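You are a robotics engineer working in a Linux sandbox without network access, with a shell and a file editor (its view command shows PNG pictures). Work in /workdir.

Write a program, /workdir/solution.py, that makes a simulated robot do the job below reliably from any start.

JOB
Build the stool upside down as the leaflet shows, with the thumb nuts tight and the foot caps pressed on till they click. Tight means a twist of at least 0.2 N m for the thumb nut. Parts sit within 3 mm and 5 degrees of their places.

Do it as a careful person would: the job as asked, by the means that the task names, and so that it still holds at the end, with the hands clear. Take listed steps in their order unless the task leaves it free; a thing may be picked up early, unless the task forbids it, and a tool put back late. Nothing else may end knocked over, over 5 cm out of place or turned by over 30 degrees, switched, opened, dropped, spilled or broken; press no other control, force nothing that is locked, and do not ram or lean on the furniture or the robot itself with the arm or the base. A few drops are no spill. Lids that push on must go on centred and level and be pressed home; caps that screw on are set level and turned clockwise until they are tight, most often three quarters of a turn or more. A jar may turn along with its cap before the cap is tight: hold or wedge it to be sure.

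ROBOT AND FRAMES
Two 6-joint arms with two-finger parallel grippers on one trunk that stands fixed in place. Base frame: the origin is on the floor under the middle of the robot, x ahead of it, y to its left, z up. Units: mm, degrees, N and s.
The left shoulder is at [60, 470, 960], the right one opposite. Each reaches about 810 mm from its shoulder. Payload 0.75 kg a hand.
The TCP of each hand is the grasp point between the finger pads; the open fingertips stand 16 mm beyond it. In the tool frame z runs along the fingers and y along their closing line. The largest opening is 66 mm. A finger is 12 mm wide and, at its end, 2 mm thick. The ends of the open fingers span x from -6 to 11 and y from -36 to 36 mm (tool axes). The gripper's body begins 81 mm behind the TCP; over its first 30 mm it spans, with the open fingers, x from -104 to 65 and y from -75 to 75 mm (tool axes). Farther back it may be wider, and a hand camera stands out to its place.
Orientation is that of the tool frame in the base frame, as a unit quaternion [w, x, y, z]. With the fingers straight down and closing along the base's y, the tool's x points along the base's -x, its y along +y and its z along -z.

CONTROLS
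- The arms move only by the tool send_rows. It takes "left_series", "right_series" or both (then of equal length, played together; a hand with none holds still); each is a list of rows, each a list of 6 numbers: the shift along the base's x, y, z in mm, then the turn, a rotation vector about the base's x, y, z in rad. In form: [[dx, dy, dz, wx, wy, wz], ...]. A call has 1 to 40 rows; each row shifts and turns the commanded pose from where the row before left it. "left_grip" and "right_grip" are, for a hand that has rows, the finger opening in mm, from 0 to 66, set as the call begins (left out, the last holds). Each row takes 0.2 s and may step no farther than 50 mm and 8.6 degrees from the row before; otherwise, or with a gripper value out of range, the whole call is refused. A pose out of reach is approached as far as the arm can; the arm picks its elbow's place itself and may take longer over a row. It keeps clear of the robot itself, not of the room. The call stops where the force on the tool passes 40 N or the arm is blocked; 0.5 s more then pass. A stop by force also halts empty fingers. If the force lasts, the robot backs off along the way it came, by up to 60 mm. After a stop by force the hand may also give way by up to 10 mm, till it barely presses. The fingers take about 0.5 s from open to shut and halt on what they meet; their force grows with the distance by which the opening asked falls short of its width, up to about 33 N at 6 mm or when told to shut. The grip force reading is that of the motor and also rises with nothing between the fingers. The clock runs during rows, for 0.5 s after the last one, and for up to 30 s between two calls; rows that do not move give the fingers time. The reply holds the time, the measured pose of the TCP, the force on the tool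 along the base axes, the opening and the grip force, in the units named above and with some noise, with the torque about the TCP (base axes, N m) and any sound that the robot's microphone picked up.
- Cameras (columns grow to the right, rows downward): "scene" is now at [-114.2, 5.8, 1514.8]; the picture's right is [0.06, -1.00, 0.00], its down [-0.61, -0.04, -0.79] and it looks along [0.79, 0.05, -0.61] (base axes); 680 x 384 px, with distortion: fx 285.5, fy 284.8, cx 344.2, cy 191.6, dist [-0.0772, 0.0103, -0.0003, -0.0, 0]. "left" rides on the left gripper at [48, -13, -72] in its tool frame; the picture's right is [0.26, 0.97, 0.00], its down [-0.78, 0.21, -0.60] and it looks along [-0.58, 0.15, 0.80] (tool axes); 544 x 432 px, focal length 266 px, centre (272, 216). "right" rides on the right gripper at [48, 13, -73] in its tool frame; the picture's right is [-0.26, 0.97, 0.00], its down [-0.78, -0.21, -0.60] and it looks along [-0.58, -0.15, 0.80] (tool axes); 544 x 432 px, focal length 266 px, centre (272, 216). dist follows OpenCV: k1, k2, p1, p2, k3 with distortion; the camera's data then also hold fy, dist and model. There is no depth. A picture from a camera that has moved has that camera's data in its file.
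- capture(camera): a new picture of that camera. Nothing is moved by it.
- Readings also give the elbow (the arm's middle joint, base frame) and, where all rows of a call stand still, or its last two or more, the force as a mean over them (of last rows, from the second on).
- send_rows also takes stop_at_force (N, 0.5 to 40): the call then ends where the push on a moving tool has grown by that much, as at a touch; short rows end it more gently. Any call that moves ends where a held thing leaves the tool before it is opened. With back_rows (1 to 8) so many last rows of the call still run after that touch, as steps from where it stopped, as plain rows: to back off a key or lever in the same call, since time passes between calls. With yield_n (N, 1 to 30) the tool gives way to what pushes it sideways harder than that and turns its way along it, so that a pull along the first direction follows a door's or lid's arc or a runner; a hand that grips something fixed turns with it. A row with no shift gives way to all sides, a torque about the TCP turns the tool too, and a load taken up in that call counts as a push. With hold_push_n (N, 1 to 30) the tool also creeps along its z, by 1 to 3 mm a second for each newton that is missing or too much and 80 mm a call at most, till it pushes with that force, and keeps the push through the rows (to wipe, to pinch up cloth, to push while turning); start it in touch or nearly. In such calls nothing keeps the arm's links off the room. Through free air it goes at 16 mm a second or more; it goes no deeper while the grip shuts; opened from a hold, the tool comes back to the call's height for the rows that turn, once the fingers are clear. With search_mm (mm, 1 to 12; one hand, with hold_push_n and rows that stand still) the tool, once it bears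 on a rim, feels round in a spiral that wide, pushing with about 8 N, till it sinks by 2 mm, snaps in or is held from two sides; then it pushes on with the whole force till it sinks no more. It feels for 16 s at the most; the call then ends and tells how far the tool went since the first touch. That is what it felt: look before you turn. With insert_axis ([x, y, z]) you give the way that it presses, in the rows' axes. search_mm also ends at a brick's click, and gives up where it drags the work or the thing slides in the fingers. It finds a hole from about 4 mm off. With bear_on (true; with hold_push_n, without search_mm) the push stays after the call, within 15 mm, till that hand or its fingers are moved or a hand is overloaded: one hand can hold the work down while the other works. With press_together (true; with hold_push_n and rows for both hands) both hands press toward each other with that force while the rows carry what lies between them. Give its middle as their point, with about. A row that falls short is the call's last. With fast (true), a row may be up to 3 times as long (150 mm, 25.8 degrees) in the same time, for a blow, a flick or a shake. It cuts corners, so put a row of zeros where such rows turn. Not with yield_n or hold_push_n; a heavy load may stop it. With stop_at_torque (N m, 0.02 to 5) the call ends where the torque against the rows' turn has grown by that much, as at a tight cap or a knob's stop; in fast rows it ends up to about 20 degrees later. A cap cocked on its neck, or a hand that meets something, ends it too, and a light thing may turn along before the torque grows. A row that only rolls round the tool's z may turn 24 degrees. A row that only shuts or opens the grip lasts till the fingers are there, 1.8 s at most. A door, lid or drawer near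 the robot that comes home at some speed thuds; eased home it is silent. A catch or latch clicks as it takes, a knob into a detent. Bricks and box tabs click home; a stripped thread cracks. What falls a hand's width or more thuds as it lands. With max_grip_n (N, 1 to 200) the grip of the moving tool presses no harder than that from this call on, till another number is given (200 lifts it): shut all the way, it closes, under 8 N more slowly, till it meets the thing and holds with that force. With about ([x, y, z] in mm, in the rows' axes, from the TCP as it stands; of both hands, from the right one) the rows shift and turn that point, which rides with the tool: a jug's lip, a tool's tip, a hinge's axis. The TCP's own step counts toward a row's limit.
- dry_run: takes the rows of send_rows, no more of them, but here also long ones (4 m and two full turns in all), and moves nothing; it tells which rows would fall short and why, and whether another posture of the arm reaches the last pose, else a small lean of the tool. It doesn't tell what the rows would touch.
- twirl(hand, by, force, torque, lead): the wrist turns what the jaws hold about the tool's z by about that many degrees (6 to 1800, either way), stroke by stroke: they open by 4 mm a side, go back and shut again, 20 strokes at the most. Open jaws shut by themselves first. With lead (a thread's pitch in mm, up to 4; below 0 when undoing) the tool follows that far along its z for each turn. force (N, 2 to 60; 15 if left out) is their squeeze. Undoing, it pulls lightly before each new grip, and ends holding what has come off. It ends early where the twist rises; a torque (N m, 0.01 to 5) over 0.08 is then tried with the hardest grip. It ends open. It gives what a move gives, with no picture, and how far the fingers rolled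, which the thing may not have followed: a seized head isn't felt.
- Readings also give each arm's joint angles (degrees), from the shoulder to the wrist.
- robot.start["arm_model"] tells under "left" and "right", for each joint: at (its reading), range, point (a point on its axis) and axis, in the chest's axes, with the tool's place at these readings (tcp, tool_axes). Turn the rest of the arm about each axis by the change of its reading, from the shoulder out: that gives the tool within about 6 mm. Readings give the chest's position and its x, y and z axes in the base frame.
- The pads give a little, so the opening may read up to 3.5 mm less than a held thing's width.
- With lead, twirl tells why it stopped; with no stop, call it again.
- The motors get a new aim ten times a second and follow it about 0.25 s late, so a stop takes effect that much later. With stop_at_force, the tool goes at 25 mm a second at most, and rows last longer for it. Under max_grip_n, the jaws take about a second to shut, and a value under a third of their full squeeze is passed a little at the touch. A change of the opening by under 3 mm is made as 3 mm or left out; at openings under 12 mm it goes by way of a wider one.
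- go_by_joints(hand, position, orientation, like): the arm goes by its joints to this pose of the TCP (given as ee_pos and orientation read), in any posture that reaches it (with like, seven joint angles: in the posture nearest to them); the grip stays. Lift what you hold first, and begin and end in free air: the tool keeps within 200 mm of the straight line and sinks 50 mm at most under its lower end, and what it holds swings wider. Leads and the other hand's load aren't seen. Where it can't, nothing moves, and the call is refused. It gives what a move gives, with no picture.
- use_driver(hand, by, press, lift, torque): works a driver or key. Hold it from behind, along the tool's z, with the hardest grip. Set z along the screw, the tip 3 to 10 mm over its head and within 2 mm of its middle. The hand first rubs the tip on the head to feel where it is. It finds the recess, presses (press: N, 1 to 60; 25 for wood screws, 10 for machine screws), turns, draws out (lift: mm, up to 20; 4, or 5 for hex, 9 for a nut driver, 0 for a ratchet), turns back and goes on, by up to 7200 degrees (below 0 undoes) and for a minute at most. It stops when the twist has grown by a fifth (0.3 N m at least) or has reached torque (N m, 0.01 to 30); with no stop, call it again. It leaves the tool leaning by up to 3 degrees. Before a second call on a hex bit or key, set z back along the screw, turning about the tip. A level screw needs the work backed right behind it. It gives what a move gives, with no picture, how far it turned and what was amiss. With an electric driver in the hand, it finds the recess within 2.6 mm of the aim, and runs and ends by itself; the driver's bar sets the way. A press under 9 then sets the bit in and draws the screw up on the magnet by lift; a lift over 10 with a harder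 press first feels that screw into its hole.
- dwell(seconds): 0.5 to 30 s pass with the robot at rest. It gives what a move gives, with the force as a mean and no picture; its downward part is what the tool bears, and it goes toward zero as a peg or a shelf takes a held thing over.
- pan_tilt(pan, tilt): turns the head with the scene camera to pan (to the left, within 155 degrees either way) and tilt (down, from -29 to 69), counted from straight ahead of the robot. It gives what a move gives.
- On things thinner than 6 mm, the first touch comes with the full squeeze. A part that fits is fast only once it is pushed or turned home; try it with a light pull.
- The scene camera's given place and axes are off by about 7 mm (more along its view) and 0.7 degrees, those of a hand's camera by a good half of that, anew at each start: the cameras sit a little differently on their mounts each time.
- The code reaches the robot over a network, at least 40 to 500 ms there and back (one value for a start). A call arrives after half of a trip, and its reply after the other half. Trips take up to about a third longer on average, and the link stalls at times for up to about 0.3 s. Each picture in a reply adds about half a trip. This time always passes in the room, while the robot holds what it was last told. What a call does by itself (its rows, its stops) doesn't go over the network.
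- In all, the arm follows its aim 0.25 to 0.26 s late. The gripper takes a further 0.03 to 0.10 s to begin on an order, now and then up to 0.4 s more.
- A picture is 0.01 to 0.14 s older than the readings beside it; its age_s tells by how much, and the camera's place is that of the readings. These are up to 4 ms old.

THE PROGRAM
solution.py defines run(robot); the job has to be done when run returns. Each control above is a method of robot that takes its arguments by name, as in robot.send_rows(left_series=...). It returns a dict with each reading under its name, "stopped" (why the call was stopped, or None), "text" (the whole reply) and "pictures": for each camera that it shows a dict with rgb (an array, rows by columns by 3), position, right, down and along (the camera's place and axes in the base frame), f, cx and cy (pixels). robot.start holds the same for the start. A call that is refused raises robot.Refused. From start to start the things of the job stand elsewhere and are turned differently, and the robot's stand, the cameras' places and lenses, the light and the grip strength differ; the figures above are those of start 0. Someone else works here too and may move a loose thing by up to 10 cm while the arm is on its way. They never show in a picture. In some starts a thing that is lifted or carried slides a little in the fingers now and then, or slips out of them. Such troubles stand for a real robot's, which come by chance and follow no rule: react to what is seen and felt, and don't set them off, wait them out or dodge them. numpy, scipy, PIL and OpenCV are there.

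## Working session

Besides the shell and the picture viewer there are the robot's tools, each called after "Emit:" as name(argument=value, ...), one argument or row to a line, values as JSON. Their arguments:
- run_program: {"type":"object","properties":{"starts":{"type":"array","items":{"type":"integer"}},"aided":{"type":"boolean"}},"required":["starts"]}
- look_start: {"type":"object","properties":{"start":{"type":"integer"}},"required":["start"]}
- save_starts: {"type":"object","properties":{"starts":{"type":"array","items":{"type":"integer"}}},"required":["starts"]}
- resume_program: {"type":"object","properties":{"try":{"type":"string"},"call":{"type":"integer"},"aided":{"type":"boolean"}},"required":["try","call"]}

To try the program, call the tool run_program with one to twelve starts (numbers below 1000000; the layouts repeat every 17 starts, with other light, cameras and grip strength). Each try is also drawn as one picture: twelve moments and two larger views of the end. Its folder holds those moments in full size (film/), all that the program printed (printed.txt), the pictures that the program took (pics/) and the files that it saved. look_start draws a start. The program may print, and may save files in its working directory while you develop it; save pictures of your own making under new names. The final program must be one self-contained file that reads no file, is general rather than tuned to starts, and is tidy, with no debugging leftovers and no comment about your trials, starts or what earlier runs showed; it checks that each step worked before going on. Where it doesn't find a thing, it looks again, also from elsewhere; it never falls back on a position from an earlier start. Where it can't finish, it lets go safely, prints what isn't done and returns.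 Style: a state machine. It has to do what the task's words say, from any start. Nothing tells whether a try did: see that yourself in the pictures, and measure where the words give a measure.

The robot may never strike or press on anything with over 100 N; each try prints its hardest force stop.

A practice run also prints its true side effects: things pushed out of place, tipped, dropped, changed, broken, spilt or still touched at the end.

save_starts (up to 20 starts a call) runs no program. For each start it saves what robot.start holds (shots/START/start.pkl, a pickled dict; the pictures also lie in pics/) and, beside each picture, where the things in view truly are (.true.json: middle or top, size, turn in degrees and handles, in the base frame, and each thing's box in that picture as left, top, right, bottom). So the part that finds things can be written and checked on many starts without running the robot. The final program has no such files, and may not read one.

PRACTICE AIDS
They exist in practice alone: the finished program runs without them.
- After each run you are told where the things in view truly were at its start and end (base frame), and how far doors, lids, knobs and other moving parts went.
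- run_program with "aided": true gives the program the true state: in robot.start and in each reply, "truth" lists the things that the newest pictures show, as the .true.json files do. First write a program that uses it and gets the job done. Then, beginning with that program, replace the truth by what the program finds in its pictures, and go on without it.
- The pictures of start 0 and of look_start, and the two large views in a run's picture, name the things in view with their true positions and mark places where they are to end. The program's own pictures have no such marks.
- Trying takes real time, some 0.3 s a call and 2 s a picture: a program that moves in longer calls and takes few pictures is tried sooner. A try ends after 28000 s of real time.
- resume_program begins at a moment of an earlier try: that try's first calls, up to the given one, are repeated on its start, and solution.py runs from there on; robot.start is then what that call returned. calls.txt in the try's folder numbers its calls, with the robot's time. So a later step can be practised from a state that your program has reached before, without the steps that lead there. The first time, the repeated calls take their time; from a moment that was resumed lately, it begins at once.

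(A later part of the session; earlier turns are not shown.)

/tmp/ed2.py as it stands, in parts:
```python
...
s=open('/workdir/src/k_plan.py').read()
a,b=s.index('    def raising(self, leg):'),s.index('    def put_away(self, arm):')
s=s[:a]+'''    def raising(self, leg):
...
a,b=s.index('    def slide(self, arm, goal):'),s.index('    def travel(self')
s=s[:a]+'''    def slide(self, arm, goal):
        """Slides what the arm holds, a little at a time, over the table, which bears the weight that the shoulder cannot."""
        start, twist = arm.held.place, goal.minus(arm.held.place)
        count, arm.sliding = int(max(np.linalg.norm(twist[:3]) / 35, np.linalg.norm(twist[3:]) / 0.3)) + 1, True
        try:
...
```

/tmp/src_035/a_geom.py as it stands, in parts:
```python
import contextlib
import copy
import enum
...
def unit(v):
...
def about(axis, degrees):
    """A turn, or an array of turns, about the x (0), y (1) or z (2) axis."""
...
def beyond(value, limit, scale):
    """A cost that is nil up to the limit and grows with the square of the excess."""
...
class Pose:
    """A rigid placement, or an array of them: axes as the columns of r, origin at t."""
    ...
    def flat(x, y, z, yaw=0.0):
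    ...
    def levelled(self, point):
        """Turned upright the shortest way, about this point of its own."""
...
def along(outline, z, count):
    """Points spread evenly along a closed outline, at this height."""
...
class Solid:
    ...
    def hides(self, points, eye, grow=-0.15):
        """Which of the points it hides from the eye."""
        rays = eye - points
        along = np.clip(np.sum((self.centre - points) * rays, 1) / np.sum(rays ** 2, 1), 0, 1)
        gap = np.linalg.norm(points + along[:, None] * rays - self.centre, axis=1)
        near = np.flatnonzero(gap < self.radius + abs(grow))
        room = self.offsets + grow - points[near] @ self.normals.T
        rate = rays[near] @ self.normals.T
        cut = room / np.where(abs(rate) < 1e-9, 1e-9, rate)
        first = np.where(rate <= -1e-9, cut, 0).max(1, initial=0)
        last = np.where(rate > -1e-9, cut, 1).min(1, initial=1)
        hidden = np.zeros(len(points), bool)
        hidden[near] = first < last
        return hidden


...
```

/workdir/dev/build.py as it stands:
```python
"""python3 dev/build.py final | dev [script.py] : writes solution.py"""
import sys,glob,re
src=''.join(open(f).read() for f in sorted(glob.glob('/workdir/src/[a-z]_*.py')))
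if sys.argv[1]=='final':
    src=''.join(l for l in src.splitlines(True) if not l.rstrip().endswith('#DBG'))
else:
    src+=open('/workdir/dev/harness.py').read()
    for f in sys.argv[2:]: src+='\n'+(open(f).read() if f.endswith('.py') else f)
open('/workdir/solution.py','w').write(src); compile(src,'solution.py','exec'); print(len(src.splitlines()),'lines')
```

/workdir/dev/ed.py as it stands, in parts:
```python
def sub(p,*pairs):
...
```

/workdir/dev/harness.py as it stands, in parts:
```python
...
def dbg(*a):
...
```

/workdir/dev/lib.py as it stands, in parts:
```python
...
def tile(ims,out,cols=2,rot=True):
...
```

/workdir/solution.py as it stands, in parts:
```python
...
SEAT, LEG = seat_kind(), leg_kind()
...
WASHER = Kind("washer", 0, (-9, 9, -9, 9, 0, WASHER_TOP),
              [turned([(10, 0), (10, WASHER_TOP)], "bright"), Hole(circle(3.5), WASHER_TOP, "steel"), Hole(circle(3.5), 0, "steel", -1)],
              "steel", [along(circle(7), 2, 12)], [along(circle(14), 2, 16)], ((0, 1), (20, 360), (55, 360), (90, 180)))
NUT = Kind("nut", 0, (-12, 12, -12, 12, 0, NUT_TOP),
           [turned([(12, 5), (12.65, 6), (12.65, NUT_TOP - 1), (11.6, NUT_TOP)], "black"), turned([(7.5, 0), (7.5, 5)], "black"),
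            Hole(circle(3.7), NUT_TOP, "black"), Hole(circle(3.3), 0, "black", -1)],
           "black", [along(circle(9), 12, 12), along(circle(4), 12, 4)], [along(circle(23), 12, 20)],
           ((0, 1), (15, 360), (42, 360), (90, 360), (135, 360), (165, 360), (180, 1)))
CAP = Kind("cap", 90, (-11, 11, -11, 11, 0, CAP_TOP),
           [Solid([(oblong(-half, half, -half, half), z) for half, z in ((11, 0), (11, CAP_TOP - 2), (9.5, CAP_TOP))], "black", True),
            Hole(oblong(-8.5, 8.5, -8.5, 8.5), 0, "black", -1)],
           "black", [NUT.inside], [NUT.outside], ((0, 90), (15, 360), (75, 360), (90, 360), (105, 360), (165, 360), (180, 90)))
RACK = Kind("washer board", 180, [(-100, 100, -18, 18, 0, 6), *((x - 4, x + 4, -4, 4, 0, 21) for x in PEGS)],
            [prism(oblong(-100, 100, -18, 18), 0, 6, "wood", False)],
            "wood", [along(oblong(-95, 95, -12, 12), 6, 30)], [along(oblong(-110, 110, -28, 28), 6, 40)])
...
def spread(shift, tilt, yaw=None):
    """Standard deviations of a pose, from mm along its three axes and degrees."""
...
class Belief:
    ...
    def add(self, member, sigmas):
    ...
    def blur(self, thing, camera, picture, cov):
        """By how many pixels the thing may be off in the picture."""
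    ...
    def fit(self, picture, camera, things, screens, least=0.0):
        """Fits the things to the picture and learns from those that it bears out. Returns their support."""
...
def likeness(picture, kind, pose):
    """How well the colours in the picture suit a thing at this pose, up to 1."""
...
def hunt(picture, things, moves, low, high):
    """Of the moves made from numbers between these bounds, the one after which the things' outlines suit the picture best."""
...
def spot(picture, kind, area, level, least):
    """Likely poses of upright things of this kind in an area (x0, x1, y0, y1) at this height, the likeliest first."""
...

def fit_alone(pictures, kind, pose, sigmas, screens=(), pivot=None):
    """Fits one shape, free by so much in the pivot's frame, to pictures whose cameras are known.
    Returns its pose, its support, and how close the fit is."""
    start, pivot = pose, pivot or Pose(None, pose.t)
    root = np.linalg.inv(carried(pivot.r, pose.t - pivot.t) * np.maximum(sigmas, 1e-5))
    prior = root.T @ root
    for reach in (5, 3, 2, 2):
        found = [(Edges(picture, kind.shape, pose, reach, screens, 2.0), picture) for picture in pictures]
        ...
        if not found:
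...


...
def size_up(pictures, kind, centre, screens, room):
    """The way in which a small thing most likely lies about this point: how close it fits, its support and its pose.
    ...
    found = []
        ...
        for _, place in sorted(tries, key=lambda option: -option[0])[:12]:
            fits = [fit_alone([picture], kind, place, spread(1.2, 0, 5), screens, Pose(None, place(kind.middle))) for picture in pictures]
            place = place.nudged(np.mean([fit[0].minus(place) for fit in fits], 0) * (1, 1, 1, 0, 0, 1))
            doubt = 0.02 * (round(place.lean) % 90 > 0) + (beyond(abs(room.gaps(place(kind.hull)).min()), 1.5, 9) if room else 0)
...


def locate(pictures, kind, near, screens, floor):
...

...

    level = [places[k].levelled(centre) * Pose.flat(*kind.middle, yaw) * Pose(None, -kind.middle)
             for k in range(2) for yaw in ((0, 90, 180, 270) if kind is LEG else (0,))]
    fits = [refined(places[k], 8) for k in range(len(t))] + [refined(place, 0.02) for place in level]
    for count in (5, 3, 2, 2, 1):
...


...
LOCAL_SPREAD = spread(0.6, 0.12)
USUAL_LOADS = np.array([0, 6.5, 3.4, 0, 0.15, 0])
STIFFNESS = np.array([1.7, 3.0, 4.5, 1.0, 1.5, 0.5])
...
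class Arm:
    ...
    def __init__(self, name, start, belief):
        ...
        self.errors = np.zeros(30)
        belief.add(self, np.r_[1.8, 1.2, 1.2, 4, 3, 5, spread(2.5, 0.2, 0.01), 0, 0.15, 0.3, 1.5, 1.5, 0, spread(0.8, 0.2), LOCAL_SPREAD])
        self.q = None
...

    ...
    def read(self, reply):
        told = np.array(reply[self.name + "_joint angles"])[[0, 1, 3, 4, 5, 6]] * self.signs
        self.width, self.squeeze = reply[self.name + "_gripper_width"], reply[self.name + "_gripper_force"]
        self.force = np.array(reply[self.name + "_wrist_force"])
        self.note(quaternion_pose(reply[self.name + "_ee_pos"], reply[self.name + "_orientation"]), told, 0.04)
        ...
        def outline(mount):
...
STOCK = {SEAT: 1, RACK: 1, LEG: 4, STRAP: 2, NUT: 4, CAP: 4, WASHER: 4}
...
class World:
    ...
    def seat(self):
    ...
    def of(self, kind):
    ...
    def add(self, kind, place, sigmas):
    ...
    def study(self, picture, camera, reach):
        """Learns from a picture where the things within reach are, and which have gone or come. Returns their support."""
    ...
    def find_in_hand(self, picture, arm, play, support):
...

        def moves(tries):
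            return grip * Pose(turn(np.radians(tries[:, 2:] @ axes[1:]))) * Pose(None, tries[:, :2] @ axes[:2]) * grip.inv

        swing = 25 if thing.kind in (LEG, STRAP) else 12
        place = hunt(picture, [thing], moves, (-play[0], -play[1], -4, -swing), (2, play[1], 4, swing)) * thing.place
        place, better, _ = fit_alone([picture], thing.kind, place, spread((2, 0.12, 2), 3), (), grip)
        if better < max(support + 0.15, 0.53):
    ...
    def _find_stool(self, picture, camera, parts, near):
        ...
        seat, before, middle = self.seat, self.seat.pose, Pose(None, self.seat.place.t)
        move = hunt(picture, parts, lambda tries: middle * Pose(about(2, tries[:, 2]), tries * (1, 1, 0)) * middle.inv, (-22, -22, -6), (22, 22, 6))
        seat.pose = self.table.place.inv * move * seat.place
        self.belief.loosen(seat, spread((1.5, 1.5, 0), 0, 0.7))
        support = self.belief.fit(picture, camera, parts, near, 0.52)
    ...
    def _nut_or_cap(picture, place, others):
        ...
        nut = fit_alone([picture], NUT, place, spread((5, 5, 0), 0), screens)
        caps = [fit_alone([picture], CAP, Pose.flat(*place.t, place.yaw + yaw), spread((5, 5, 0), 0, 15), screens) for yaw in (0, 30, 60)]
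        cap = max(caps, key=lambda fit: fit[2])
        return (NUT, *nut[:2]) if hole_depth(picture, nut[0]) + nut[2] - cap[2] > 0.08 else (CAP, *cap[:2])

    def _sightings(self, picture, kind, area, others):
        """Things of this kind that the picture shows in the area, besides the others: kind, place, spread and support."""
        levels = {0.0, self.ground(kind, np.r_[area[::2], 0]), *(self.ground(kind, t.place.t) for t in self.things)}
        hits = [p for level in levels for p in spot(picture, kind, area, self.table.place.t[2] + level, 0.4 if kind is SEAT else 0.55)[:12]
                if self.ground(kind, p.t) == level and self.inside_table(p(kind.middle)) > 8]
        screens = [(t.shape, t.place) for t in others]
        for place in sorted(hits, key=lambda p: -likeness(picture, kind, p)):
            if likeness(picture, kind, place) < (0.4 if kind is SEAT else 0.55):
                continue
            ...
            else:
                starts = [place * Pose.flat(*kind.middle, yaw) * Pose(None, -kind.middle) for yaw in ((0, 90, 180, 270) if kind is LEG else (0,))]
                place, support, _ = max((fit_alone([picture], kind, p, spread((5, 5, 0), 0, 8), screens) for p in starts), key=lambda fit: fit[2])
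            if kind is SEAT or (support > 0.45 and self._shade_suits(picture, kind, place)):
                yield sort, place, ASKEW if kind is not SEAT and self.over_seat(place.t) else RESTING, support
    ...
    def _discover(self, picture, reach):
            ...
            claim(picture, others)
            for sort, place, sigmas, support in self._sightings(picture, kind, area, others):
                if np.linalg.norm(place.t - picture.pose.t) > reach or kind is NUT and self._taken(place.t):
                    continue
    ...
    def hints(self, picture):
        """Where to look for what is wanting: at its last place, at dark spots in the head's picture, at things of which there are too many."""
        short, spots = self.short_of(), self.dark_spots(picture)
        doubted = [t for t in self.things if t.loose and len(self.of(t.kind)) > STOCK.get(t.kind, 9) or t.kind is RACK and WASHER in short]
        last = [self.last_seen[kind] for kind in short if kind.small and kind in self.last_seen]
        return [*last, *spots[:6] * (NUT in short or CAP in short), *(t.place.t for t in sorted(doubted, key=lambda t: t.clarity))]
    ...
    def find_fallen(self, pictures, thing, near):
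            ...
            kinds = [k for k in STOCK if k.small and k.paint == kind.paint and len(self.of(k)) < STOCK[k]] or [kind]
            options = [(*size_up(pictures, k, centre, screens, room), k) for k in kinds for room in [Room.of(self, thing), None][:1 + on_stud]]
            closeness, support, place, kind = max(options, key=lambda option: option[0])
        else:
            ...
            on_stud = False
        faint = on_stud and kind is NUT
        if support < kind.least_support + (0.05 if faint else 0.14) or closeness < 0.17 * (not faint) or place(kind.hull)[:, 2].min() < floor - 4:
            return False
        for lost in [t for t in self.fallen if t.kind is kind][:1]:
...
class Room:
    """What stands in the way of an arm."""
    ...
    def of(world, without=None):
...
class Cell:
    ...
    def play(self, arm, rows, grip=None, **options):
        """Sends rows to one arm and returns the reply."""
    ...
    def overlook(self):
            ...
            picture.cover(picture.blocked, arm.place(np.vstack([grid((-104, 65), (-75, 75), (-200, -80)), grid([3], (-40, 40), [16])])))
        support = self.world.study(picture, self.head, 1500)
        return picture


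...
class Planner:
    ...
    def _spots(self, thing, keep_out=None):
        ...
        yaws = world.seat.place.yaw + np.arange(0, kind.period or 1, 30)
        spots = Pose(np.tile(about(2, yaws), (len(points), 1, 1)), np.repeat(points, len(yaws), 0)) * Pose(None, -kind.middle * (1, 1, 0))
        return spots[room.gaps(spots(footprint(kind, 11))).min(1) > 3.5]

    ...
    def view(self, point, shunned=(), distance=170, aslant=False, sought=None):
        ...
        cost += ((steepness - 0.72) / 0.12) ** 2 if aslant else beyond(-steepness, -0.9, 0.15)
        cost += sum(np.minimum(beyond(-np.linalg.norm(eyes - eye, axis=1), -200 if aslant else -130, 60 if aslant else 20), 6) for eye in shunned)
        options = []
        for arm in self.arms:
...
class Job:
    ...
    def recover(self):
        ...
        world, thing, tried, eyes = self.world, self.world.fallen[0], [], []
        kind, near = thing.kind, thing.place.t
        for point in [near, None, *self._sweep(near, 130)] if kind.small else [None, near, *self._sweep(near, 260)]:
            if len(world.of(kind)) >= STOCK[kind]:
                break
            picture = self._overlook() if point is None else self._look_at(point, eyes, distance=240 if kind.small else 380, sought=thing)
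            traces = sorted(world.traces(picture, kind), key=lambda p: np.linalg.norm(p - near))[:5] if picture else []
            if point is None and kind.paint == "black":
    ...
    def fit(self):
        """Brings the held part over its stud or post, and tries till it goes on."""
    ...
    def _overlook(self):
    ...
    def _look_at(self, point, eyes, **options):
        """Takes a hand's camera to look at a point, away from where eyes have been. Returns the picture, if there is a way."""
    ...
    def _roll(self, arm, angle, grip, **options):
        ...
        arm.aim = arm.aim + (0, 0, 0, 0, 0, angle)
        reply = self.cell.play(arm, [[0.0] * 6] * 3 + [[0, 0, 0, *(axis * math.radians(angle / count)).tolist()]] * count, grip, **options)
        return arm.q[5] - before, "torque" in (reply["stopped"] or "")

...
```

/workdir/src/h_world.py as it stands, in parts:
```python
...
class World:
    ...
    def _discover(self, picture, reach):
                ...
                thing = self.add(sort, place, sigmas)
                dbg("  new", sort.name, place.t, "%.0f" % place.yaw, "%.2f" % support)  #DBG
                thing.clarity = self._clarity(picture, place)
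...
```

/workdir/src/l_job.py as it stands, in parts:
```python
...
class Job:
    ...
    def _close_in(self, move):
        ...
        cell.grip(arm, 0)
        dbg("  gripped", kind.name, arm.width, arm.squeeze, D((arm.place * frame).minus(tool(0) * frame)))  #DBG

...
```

```bash
cd /workdir; cat src/c_fit.py; sed -n 78,146p src/f_belief.py
```

```text
# ---------------------------------------------------------------- fitting shapes to pictures

class Edges:
    """Points on a shape's edges, each with the line in a picture on which it was found."""

    def __init__(self, picture, shape, pose, reach, screens=(), step=3.0):
        eye = pose.inv(picture.pose.t)
        found = [self._sample(part, eye, picture.f / step) for part in shape]
        self.part = np.concatenate([np.full(len(f[0]), k) for k, f in enumerate(found)])
        self.edge, self.along, self.points, tangents, self.outline = (np.concatenate(c) for c in zip(*found))
        world = pose(self.points)
        self.pixels = picture.project(world)
        keep = picture.shows(self.pixels) & (picture.pose.inv(world)[:, 2] > 15)
        for other, place in [(shape, pose), *screens]:
            index = np.flatnonzero(keep)
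            local, other_eye = place.inv(world[index]), place.inv(picture.pose.t)
            for part in other:
                if isinstance(part, Solid):
                    keep[index[part.hides(local, other_eye)]] = False
        ahead = picture.project(pose(self.points + 0.05 * tangents))
        normals = unit((ahead - self.pixels)[:, ::-1] * (1, -1))
        inward = np.array([part.centre for part in shape])[self.part] - self.points
        inward = picture.project(pose(self.points + 0.05 * unit(inward))) - self.pixels
        self.normals = normals * -np.sign(np.sum(normals * inward, 1))[:, None]
        self.shift, self.weight = np.zeros((2, len(world)))
        self.slack = np.maximum(0.55 * picture.f / np.linalg.norm(self.points - eye, axis=1), 1)
        self._keep(keep)
        paints = np.array([part.paint for part in shape])[self.part]
        for paint in np.unique(paints):
            k = paints == paint
            self.shift[k], self.weight[k] = picture.seek(self.pixels[k], self.normals[k], self.outline[k], paint, reach)
        self.expected = len(self.points)
        self.rims = [(paint, self.points[k], self.normals[k]) for paint in np.unique(paints) for k in [self.outline & (paints == paint)]]
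        self._keep(self.weight > 0.05)
        self.pixels = self.pixels + self.normals * self.shift[:, None]

    @staticmethod
    def _sample(part, eye, density):
        index, outline = part.edges(eye)
        a, b = part.starts[index], part.ends[index]
        length = np.minimum(np.linalg.norm(unit(a - eye) - unit(b - eye), axis=1) * density, 60)
        ends = np.cumsum(length)
        total = length.sum()
        count = max(int(total), min(int(2.5 * total), 20))
        marks = (np.arange(count) + 0.5) * total / max(count, 1)
        k = np.searchsorted(ends, marks)
        along = 1 - (ends[k] - marks) / length[k]
        return index[k], along, a[k] + along[:, None] * (b - a)[k], unit(b - a)[k], outline[k]

    def _keep(self, keep):
        for name in ("part", "edge", "along", "points", "outline", "pixels", "normals", "shift", "weight", "slack"):
            setattr(self, name, getattr(self, name)[keep])

    def misfit(self, picture, pose, camera=None):
        return np.sum((picture.project(pose(self.points), camera) - self.pixels) * self.normals, 1)

    def support(self, picture, pose):
        """The share of the edges in view that the picture bears out."""
        return np.sum((abs(self.misfit(picture, pose)) < self.slack) & (self.weight > 0.2)) / max(self.expected, 1)

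    def closeness(self, picture, pose):
        """Like the support, but the higher the nearer and the clearer the edges are."""
        return np.sum(np.sqrt(self.weight) * np.exp(-(self.misfit(picture, pose) / (0.6 * self.slack)) ** 2)) / self.expected

    def equations(self, picture, pose, scale):
        """Normal equations for a shift and turn of the shape; a common thickening of its outline is left free."""
        world = pose(self.points)
        seen = picture.pose.inv(world)
        slope = np.c_[self.normals, -np.sum(self.normals * seen[:, :2], 1) / seen[:, 2]] * picture.f / seen[:, 2:]
        slope = slope @ picture.pose.r.T
        rows = np.c_[slope, np.cross(world - pose.t, slope), self.outline]
        misfit = self.misfit(picture, pose)
        scale = np.maximum(scale, 0.44 * self.slack)
        weight = self.weight / (1 + (misfit / scale) ** 2) / (0.6 * np.maximum(scale, 0.5)) ** 2
        weight *= (1 + len(weight) / 12) ** -0.6
        normal, pull = rows.T @ (rows * weight[:, None]), rows.T @ (weight * misfit)
        share = normal[:6, 6] / (normal[6, 6] + 16 / self.slack.mean() ** 6)
        return normal[:6, :6] - np.outer(share, normal[6, :6]), pull[:6] - share * pull[6]
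        support = {}
        while things:
            total, cov, found = self._converge(picture, camera, things, screens)
            support.update({t: e.support(picture, t.place) for t, e in found.items() if e.expected >= 12})
            doubted = [t for t in things if t in support and support[t] < max(t.kind.least_support, least)]
            if not doubted:
                self.cov = (cov + cov.T) / 2
                break
            self.correct(-total)
            picture.pose = camera.place
            things = [t for t in things if t not in doubted]
        return support

    def _converge(self, picture, camera, things, screens):
        total, cov = np.zeros(len(self.cov)), self.cov
        widest = {t: 26.0 for t in things}
        for stage in range(7):
            reach = {t: float(np.clip(round(2.5 * self.blur(t, camera, picture, cov) + 1.5), 2 + (stage == 0), widest[t])) for t in things}
            if stage:
                reach = {t: max(reach[t], round(0.35 * widest[t])) for t in things}
            widest = {t: max(2.0, round(0.7 * reach[t])) for t in things}
            found = {}
            for t in things:
                others = [(s.shape, s.place) for s in screens if s is not t]
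                found[t] = Edges(picture, t.shape, t.place, reach[t], others)
            used = [t for t in things if found[t].expected >= 12 and len(found[t].points) >= 5]
            if not used:
                break
            for step in range(3):
                rates = np.vstack([self.between(t, camera) for t in used])
                scales = [reach[t] * (0.4, 0.28, 0.22)[step] for t in used]
                normals, pulls = zip(*(found[t].equations(picture, t.place, s) for t, s in zip(used, scales)))
                normal, lead = linalg.block_diag(*normals), self.cov @ rates.T
                gain = np.linalg.solve(np.eye(len(rates)) + rates @ lead @ normal, lead.T).T
                change = gain @ (normal @ rates @ total - np.concatenate(pulls))
                self.correct(change - total)
                total, picture.pose = change, camera.place
            cov = self.cov - gain @ normal @ lead.T
            if max(reach.values()) <= 2:
                break
        return total, cov, found


class Thing:
    """Something with a pose relative to what bears it: the table, the seat or a hand."""

    def __init__(self, pose, bearer=None, kind=None):
        self.kind, self.pose, self.bearer = kind, pose, bearer
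        self.loose, self.clarity, self.troubles = True, 0.0, 0

    @property
    def shape(self):
        return self.kind.shape

    @property
    def place(self):
        return self.bearer.place * self.pose if self.bearer else self.pose

    @property
    def tipped(self):
        return self.place.lean > (12 if self.kind.small else 4)

    def correct(self, change):
        self.pose = self.pose.nudged(change)

    def rates(self, point, size):
        rates = self.bearer.rates(point, size) if self.bearer else np.zeros((6, size))
        rates[:, self.block] += carried(self.bearer.place.r if self.bearer else np.eye(3), point - self.place.t)
        return rates
```

```bash
cd /workdir; cat > /tmp/e.py <<'EOF'
exec(open('/workdir/dev/ed.py').read())
sub('c_fit',('self.edge, self.along, self.points, tangents, self.outline =','self.points, tangents, self.outline ='),
('''        along = 1 - (ends[k] - marks) / length[k]
        return index[k], along, a[k] + along[:, None] * (b - a)[k], unit(b - a)[k], outline[k]''',
'''        share = 1 - (ends[k] - marks) / length[k]
        return a[k] + share[:, None] * (b - a)[k], unit(b - a)[k], outline[k]'''),
('("part", "edge", "along", "points",','("part", "points",'),
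('''        self.rims = [(paint, self.points[k], self.normals[k]) for paint in np.unique(paints) for k in [self.outline & (paints == paint)]]
''','''        rims = {paint: self.outline & (paints == paint) for paint in np.unique(paints)}
        self.rims = [(paint, self.points[k], self.normals[k]) for paint, k in rims.items()]
'''))
sub('g_arm',('''        self.width, self.squeeze = reply[self.name + "_gripper_width"], reply[self.name + "_gripper_force"]
        self.force = np.array(reply[self.name + "_wrist_force"])''','''        self.width, self.force = reply[self.name + "_gripper_width"], np.array(reply[self.name + "_wrist_force"])'''),
('''        belief.add(self, np.r_[1.8, 1.2, 1.2, 4, 3, 5, spread(2.5, 0.2, 0.01), 0, 0.15, 0.3, 1.5, 1.5, 0, spread(0.8, 0.2), LOCAL_SPREAD])''','''        belief.add(self, ERROR_SPREAD)'''),
('''USUAL_LOADS =''','''ERROR_SPREAD = np.r_[(1.8, 1.2, 1.2, 4, 3, 5), spread(2.5, 0.2, 0.01), (0, 0.15, 0.3, 1.5, 1.5, 0), spread(0.8, 0.2), LOCAL_SPREAD]
USUAL_LOADS ='''))
sub('l_job',('arm.width, arm.squeeze, D','arm.width, D'),
('''            picture = self._overlook() if point is None else self._look_at(point, eyes, distance=240 if kind.small else 380, sought=thing)
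''','''            picture = self._overlook() if point is None else self._look_at(point, eyes, distance=distance, sought=thing)
'''),
('''        kind, near = thing.kind, thing.place.t
''','''        kind, near, distance = thing.kind, thing.place.t, 240 if thing.kind.small else 380
'''),
('''        reply = self.cell.play(arm, [[0.0] * 6] * 3 + [[0, 0, 0, *(axis * math.radians(angle / count)).tolist()]] * count, grip, **options)
''','''        rows = [[0.0] * 6] * 3 + [[0, 0, 0, *(axis * math.radians(angle / count)).tolist()]] * count
        reply = self.cell.play(arm, rows, grip, **options)
'''))
sub('f_belief',('''            reach = {t: float(np.clip(round(2.5 * self.blur(t, camera, picture, cov) + 1.5), 2 + (stage == 0), widest[t])) for t in things}
''','''            reach = {t: round(2.5 * self.blur(t, camera, picture, cov) + 1.5) for t in things}
            reach = {t: float(np.clip(reach[t], 2 + (stage == 0), widest[t])) for t in things}
'''))
sub('f_find',('''            fits = [fit_alone([picture], kind, place, spread(1.2, 0, 5), screens, Pose(None, place(kind.middle))) for picture in pictures]
''','''            pivot = Pose(None, place(kind.middle))
            fits = [fit_alone([picture], kind, place, spread(1.2, 0, 5), screens, pivot) for picture in pictures]
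'''))
sub('h_world',('''        move = hunt(picture, parts, lambda tries: middle * Pose(about(2, tries[:, 2]), tries * (1, 1, 0)) * middle.inv, (-22, -22, -6), (22, 22, 6))
        seat.pose = self.table.place.inv * move * seat.place
''','''
        def moves(tries):
            return middle * Pose(about(2, tries[:, 2]), tries * (1, 1, 0)) * middle.inv

        seat.pose = self.table.place.inv * hunt(picture, parts, moves, (-22, -22, -6), (22, 22, 6)) * seat.place
'''),
('''        caps = [fit_alone([picture], CAP, Pose.flat(*place.t, place.yaw + yaw), spread((5, 5, 0), 0, 15), screens) for yaw in (0, 30, 60)]
        cap = max(caps, key=lambda fit: fit[2])
''','''        starts = [Pose.flat(*place.t, place.yaw + yaw) for yaw in (0, 30, 60)]
        cap = max((fit_alone([picture], CAP, p, spread((5, 5, 0), 0, 15), screens) for p in starts), key=lambda fit: fit[2])
'''),
('''        hits = [p for level in levels for p in spot(picture, kind, area, self.table.place.t[2] + level, 0.4 if kind is SEAT else 0.55)[:12]
''','''        least = 0.4 if kind is SEAT else 0.55
        hits = [p for level in levels for p in spot(picture, kind, area, self.table.place.t[2] + level, least)[:12]
'''),
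('if likeness(picture, kind, place) < (0.4 if kind is SEAT else 0.55):','if likeness(picture, kind, place) < least:'),
('''                starts = [place * Pose.flat(*kind.middle, yaw) * Pose(None, -kind.middle) for yaw in ((0, 90, 180, 270) if kind is LEG else (0,))]
                place, support, _ = max((fit_alone([picture], kind, p, spread((5, 5, 0), 0, 8), screens) for p in starts), key=lambda fit: fit[2])
''','''                fits = [fit_alone([picture], kind, p, spread((5, 5, 0), 0, 8), screens) for p in look_alikes(kind, place)]
                place, support, _ = max(fits, key=lambda fit: fit[2])
'''),
('''        """Where to look for what is wanting: at its last place, at dark spots in the head's picture, at things of which there are too many."""
''','''        """Where to look for what is wanting: at its last place, at dark spots, at things of which there are too many."""
'''),
('''        doubted = [t for t in self.things if t.loose and len(self.of(t.kind)) > STOCK.get(t.kind, 9) or t.kind is RACK and WASHER in short]
''','''        doubted = [t for t in self.things if t.loose and len(self.of(t.kind)) > STOCK.get(t.kind, 9)]
        doubted += self.of(RACK) * (WASHER in short)
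'''),
('''            options = [(*size_up(pictures, k, centre, screens, room), k) for k in kinds for room in [Room.of(self, thing), None][:1 + on_stud]]
''','''            rooms = [Room.of(self, thing), None][:1 + on_stud]
            options = [(*size_up(pictures, k, centre, screens, room), k) for k in kinds for room in rooms]
'''),
('''        faint = on_stud and kind is NUT
        if support < kind.least_support + (0.05 if faint else 0.14) or closeness < 0.17 * (not faint) or place(kind.hull)[:, 2].min() < floor - 4:
''','''        margin, least = (0.05, 0) if on_stud and kind is NUT else (0.14, 0.17)
        if support < kind.least_support + margin or closeness < least or place(kind.hull)[:, 2].min() < floor - 4:
'''),
('''            for sort, place, sigmas, support in self._sightings(picture, kind, area, others):
                if np.linalg''','''            for sort, place, sigmas, _ in self._sightings(picture, kind, area, others):
                if np.linalg'''),
('''"%.0f" % place.yaw, "%.2f" % support)  #DBG''','''"%.0f" % place.yaw, "%.2f" % _)  #DBG'''))
sub('f_find',('''    level = [places[k].levelled(centre) * Pose.flat(*kind.middle, yaw) * Pose(None, -kind.middle)
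             for k in range(2) for yaw in ((0, 90, 180, 270) if kind is LEG else (0,))]
''','''    level = [place for k in range(2) for place in look_alikes(kind, places[k].levelled(centre))]
'''),
('''def fit_alone(''','''def look_alikes(kind, pose):
    """The poses at which a thing covers much the same ground as at this one."""
    return [pose * Pose.flat(*kind.middle, yaw) * Pose(None, -kind.middle) for yaw in ((0, 90, 180, 270) if kind is LEG else (0,))]


def fit_alone('''))
sub('k_plan',('''        spots = Pose(np.tile(about(2, yaws), (len(points), 1, 1)), np.repeat(points, len(yaws), 0)) * Pose(None, -kind.middle * (1, 1, 0))
''','''        middles = Pose(np.tile(about(2, yaws), (len(points), 1, 1)), np.repeat(points, len(yaws), 0))
        spots = middles * Pose(None, -kind.middle * (1, 1, 0))
'''),
('''        cost += sum(np.minimum(beyond(-np.linalg.norm(eyes - eye, axis=1), -200 if aslant else -130, 60 if aslant else 20), 6) for eye in shunned)
''','''        apart, scale = (200, 60) if aslant else (130, 20)
        cost += sum(np.minimum(beyond(-np.linalg.norm(eyes - eye, axis=1), -apart, scale), 6) for eye in shunned)
'''))
sub('j_cell',('''        support = self.world.study(picture, self.head, 1500)
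        dbg("  overlook"''','''        support = self.world.study(picture, self.head, 1500)
        self.picture, self.support = picture, support
        dbg("  overlook"'''))
sub('a_geom',('''import contextlib
''','''"""Builds the stool upside down: legs, straps, washers, thumb nuts and foot caps.

A state machine (Job) does the work. It keeps one estimate of the parts' poses and of the arms' own errors (World, Belief),
which each picture corrects, chooses grasps and ways from it (Planner, Route), and feels each part into place (Cell).
Units are mm, degrees and N.
"""

import contextlib
'''),('''        along = np.clip(np.sum((self.centre - points) * rays, 1) / np.sum(rays ** 2, 1), 0, 1)
        gap = np.linalg.norm(points + along[:, None] * rays - self.centre, axis=1)''','''        share = np.clip(np.sum((self.centre - points) * rays, 1) / np.sum(rays ** 2, 1), 0, 1)
        gap = np.linalg.norm(points + share[:, None] * rays - self.centre, axis=1)'''))
EOF
python3 /tmp/e.py; python3 - <<'EOF'
import re
p='/workdir/src/a_geom.py'; s=open(p).read(); open(p,'w').write(s.rstrip('\n')+'\n')
EOF
grep -n "self.cell.support\|cell\.support\|cell\.picture" src/*.py | cut -c1-170; python3 dev/build.py final; python3 dev/unused.py; grep -n -B3 "^# ------" solution.py | grep -v "^--" | awk -F'[-:]' '{print}' | grep -c "^[0-9]*-$"
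```

```text
src/l_job.py:329:                support = self.cell.support.get(thing, 0)
src/l_job.py:483:                return self.cell.picture
src/l_job.py:502:        if self.world.stool_support(self.cell.support) < 0.42:
2941 lines
once: ['__call__', '__getitem__', '__mul__', 'check', 'choose', 'draw_seat', 'pick', 'recover', 'regroup', 'search', 'set_down', 'survey', 'tighten']
attr never read: []
28
```

```bash
cd /workdir; cat dev/replay.py | head -40; cat dev/harness.py | head -70
```

```text
exec(open('/workdir/dev/relook.py').read().split("if __name__")[0])
import time
def dbg(*a): print('      ',*a)
class Done(Exception): pass
def replay(run,a,b):
    """runs the state machine on the recorded replies from the state before call a to b"""
    ks=sorted(int(os.path.basename(f)[:-4]) for f in glob.glob(f'/workdir/runs/{run}/states/*.pkl'))
    k=max(k for k in ks if k<a); job=load_job(run,k); C=[c for c in calls(run) if k<c[0]<=b]
    class R:
        Refused=KeyError
        def __getattr__(s,name):
            def f(**kw):
                if name=='capture':
                    while C and C[0][1]!='capture': job.cell.take_in(C.pop(0)[3])
                    if not C: raise Done
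                    c=C.pop(0); print(c[0]); return {'pictures':{kw['camera']:pic_at(run,c[0])}}
                if not C: raise Done
                if C[0][1]!='capture': s.last=C.pop(0)[3]
                return s.last
            return f
    job.cell.robot=R(); job.cell.robot.last=[r for c,n,kw,r in calls(run) if c<=k and n!='capture'][-1]
    def follow(arm,path,grip=None,free=True):
        while C and C[0][1]!='capture' and arm.name+'_series' in C[0][2] and not (len(C[0][2][arm.name+'_series'])==3 and C[0][2].get(arm.name+'_grip')==0): job.cell.take_in(C.pop(0)[3])
    job.cell.follow=follow; job.cell.travel=lambda arm,*a:follow(arm,0)
    globals()['save_state']=lambda j,t:print('==',t)
    try: job.run()
    except Done: pass
    return job
if __name__=='__main__':
    replay(sys.argv[1],int(sys.argv[2]),int(sys.argv[3]))

# ---- development harness (not part of the final program)
import pickle, builtins, time, sys, types, os, traceback
np.set_printoptions(precision=2,suppress=True,linewidth=250)
RESUME=None; STOP_AT=None
class _S: calls=0; pics=0; now=0.; truth=[]; looks=0; cpu=0.
def dbg(*a):
    with open('dbg.txt','a') as f: builtins.print('%4d %6.1f'%(_S.calls,_S.now),*a,file=f)
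def extra(r): return [l for l in r['text'].split('\n') if l and not l.startswith(('left_','right_','time','chest','head','stops so far')) and 'joints allow a turn' not in l]
def dbg_look(cell,p,near,support):
    os.makedirs('looks',exist_ok=True)
    k=2; im=cv2.resize(np.clip(255*(p.rgb/255)**.75,0,255).astype('uint8'),None,fx=k,fy=k,interpolation=cv2.INTER_CUBIC)
    for t in cell.world.things:
        if not t.shape: continue
        pts=[]
        for part in t.shape:
            pts.append(Edges._sample(part,t.place.inv(p.pose.t),p.f/5.)[2])
        W=t.place(np.vstack(pts)); W=W[p.pose.inv(W)[:,2]>15]
        if not len(W): continue
        u=p.project(W); u=((u[p.shows(u)]+.5)*k).astype(int); s=support.get(t)
        im[u[:,1],u[:,0]]=(255,255,255) if s is None else (0,255,255) if s>.45 else (255,0,255)
    cv2.putText(im,str(_S.calls),(5,25),0,.8,(255,255,0),2)
    cv2.imwrite('looks/%04d.jpg'%_S.calls,im[...,::-1],[cv2.IMWRITE_JPEG_QUALITY,88])
class Tap:
    def __init__(s,robot):
        s._r=robot; s.start=robot.start; s.Refused=robot.Refused; pickle.dump(robot.start,open('start.pkl','wb'))
    def __getattr__(s,name):
        if name.startswith('_'): raise AttributeError(name)
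        f=getattr(s._r,name)
        def call(**kw):
            try: r=f(**kw)
            except s.Refused as e: _S.calls+=1; dbg('    >> REFUSED',name,e); raise
            _S.calls+=1; _S.now=r.get('time',_S.now)
            if r.get('truth'): _S.truth=r['truth']
            keep={k:v for k,v in r.items() if k!='pictures'}
            if name=='capture': keep['pictures']={c:{k:(cv2.imencode('.png',v)[1] if k=='rgb' and KEEP_PICS else None if k=='rgb' else v) for k,v in d.items()} for c,d in r['pictures'].items()}
            with open('calls.pkl','ab') as fh: pickle.dump((_S.calls,name,kw,keep),fh)
            if name not in('capture','dry_run') and extra(r): dbg('    >>',name,extra(r))
            return r
        return call
KEEP_PICS=False
class _P(pickle.Pickler):
    def persistent_id(s,o):
        if isinstance(o,Tap): return ('robot',)
        if isinstance(o,type) and globals().get(o.__name__) is o and not o.__module__.startswith(('scipy','numpy')): return ('g',o.__name__)
        if isinstance(o,enum.Enum): return ('e',type(o).__name__,o.name)
        if isinstance(o,Kind): return ('g',next(k for k,v in globals().items() if v is o))
def save_state(obj,tag=''):
    os.makedirs('states',exist_ok=True)
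    obj.cell.picture=None
    with open('states/%d.pkl'%_S.calls,'wb') as f: _P(f).dump((_S.calls,_S.now,obj))
    dbg('===',tag,'cpu %.0f'%time.process_time(),time.strftime('%H:%M:%S'))
    if STOP_AT and STOP_AT(obj): obj.state=State.GIVE_UP; obj.give_up=lambda:State.GIVE_UP
def save_views(job,thing,pictures,point):
    os.makedirs('views',exist_ok=True); job.cell.picture=None
    pics=[(p.rgb.astype('uint8'),p.f,p.centre,p.pose,p.cast,p.blocked) for p in pictures]
    with open('views/%d.pkl'%_S.calls,'wb') as f: _P(f).dump((job,thing,pics,point,_S.truth))
def load_state(path,robot):
    class U(pickle.Unpickler):
        def persistent_load(s,i): return robot if i[0]=='robot' else globals()[i[1]] if i[0]=='g' else globals()[i[1]][i[2]]
    _S.calls,_S.now,obj=U(open(path,'rb')).load(); return obj
def resume(robot):
    exec(open('/workdir/dev/upgrade.py').read(),globals())
    job=upgrade(load_state(RESUME,robot))
    if 'PATCH' in globals(): PATCH(job)
    job.run()
def D(t): return t*[1,1,1,57.3,57.3,57.3]
```

```bash
cd /workdir; sed -i 's/p.f\/5.)\[2\])/p.f\/5.)[0])/' dev/harness.py; grep -ln "_sample" dev/*.py; python3 dev/build.py dev "STOP_AT=lambda job: job.upsets>=20 or _S.now>3800"; (timeout 250 python3 dev/replay.py 035_start223 416 445 2>&1 | cut -c1-150 | grep -v "look \|route\|follow" | head -40); (timeout 250 python3 dev/replay.py 035_start223 1 14 2>&1 | cut -c1-150 | tail -5)
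```

```text
dev/harness.py
dev/views.py
3053 lines
== SEARCH
417
         nut/cap [386.39 280.64 739.07] clar 0.23 hole -0.06 nut 0.15 0.13 cap 0.52 0.26
         sighting cap [382.62 280.47 739.07] sup 0.52 like 0.53 shine -0.66
         nut/cap [381.32 231.99 739.07] clar 0.24 hole -0.06 nut 0.41 0.21 cap 0.52 0.29
         sighting cap [378.28 229.66 739.07] sup 0.52 like 0.71 shine -0.56
         nut/cap [467.43 541.75 739.07] clar 0.17 hole -0.05 nut 0.40 0.23 cap 0.32 0.19
         sighting cap [466.46 544.65 739.07] sup 0.32 like 0.68 shine -0.80
         gone nut [509.93 424.25 739.08] 0.0 -0.07
         gone washer [311.68 572.92 739.07] 0.125 -0.12
419
         nut/cap [465.   540.81 739.07] clar 0.96 hole -0.07 nut 0.26 0.13 cap 0.30 0.12
         sighting cap [465.79 540.19 739.07] sup 0.30 like 0.96 shine -0.57
         sighting washer [464.89 556.82 739.07] sup 0.21 like 0.56 shine 0.03
421
         nut/cap [470.   538.42 739.07] clar 1.37 hole 0.01 nut 0.28 0.13 cap 0.27 0.12
         sighting cap [468.87 538.65 739.07] sup 0.27 like 0.99 shine -0.60
         sighting washer [469.3  540.28 739.07] sup 0.17 like 0.53 shine 0.08
423
         nut/cap [480.   536.   739.07] clar 0.61 hole 0.01 nut 0.24 0.12 cap 0.26 0.12
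         sighting cap [479.86 535.65 739.07] sup 0.26 like 0.89 shine -0.83
425
         nut/cap [373.85 212.02 739.02] clar 0.20 hole -0.71 nut 0.28 0.18 cap 0.29 0.18
         sighting cap [372.99 209.36 739.02] sup 0.29 like 0.57 shine -0.56
         nut/cap [465.   537.3  739.02] clar 1.29 hole -0.04 nut 0.31 0.12 cap 0.58 0.32
         sighting cap [466.66 539.22 739.02] sup 0.58 like 0.87 shine -0.43
         new cap [466.66 539.22 739.02] 70 0.58
         nut/cap [325.   432.3  739.02] clar 0.46 hole -0.25 nut 0.27 0.12 cap 0.25 0.10
         sighting cap [325.87 434.34 739.02] sup 0.25 like 0.48 shine -0.53
428
         sighting washer [ 495.74 -312.64  757.  ] sup 0.89 like 0.57 shine 0.61
         new washer [ 495.74 -312.64  757.  ] -1 0.89
431
         gone nut [ 340.37 -178.49  738.9 ] 0.08333333333333333 0.07
         gone nut [ 395.82 -411.38  738.99] 0.0 0.00
         gone nut [ 381.83 -313.4   738.96] 0.02702702702702703 -0.01
== CHOOSE
== RECOVER
433
         traces
    ~~~~~~^^^^^^^^^^^^^^^^^^^^^^^^^^^^^^^^^^^^^^^^^^^^^^^
  File "/workdir/dev/replay.py", line 21, in replay
    job.cell.robot=R(); job.cell.robot.last=[r for c,n,kw,r in calls(run) if c<=k and n!='capture'][-1]
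                                            ~~~~~~~~~~~~~~~~~~~~~~~~~~~~~~~~~~~~~~~~~~~~~~~~~~~~~~~^^^^
IndexError: list index out of range
```

```bash
cd /workdir; sed -i 's/_sample(\(.*\))\[2\]/_sample(\1)[0]/' dev/views.py; grep -n "_sample" dev/views.py | cut -c1-200; rm -rf /tmp/src_036; cp -r src /tmp/src_036; df -h /workdir | tail -1
```

```text
21:        eye=pose.inv(p.pose.t); pts=np.vstack([Edges._sample(part,eye,p.f/3)[0] for part in kind.shape])
/dev/vda        252G   12G   71G  14% /
```

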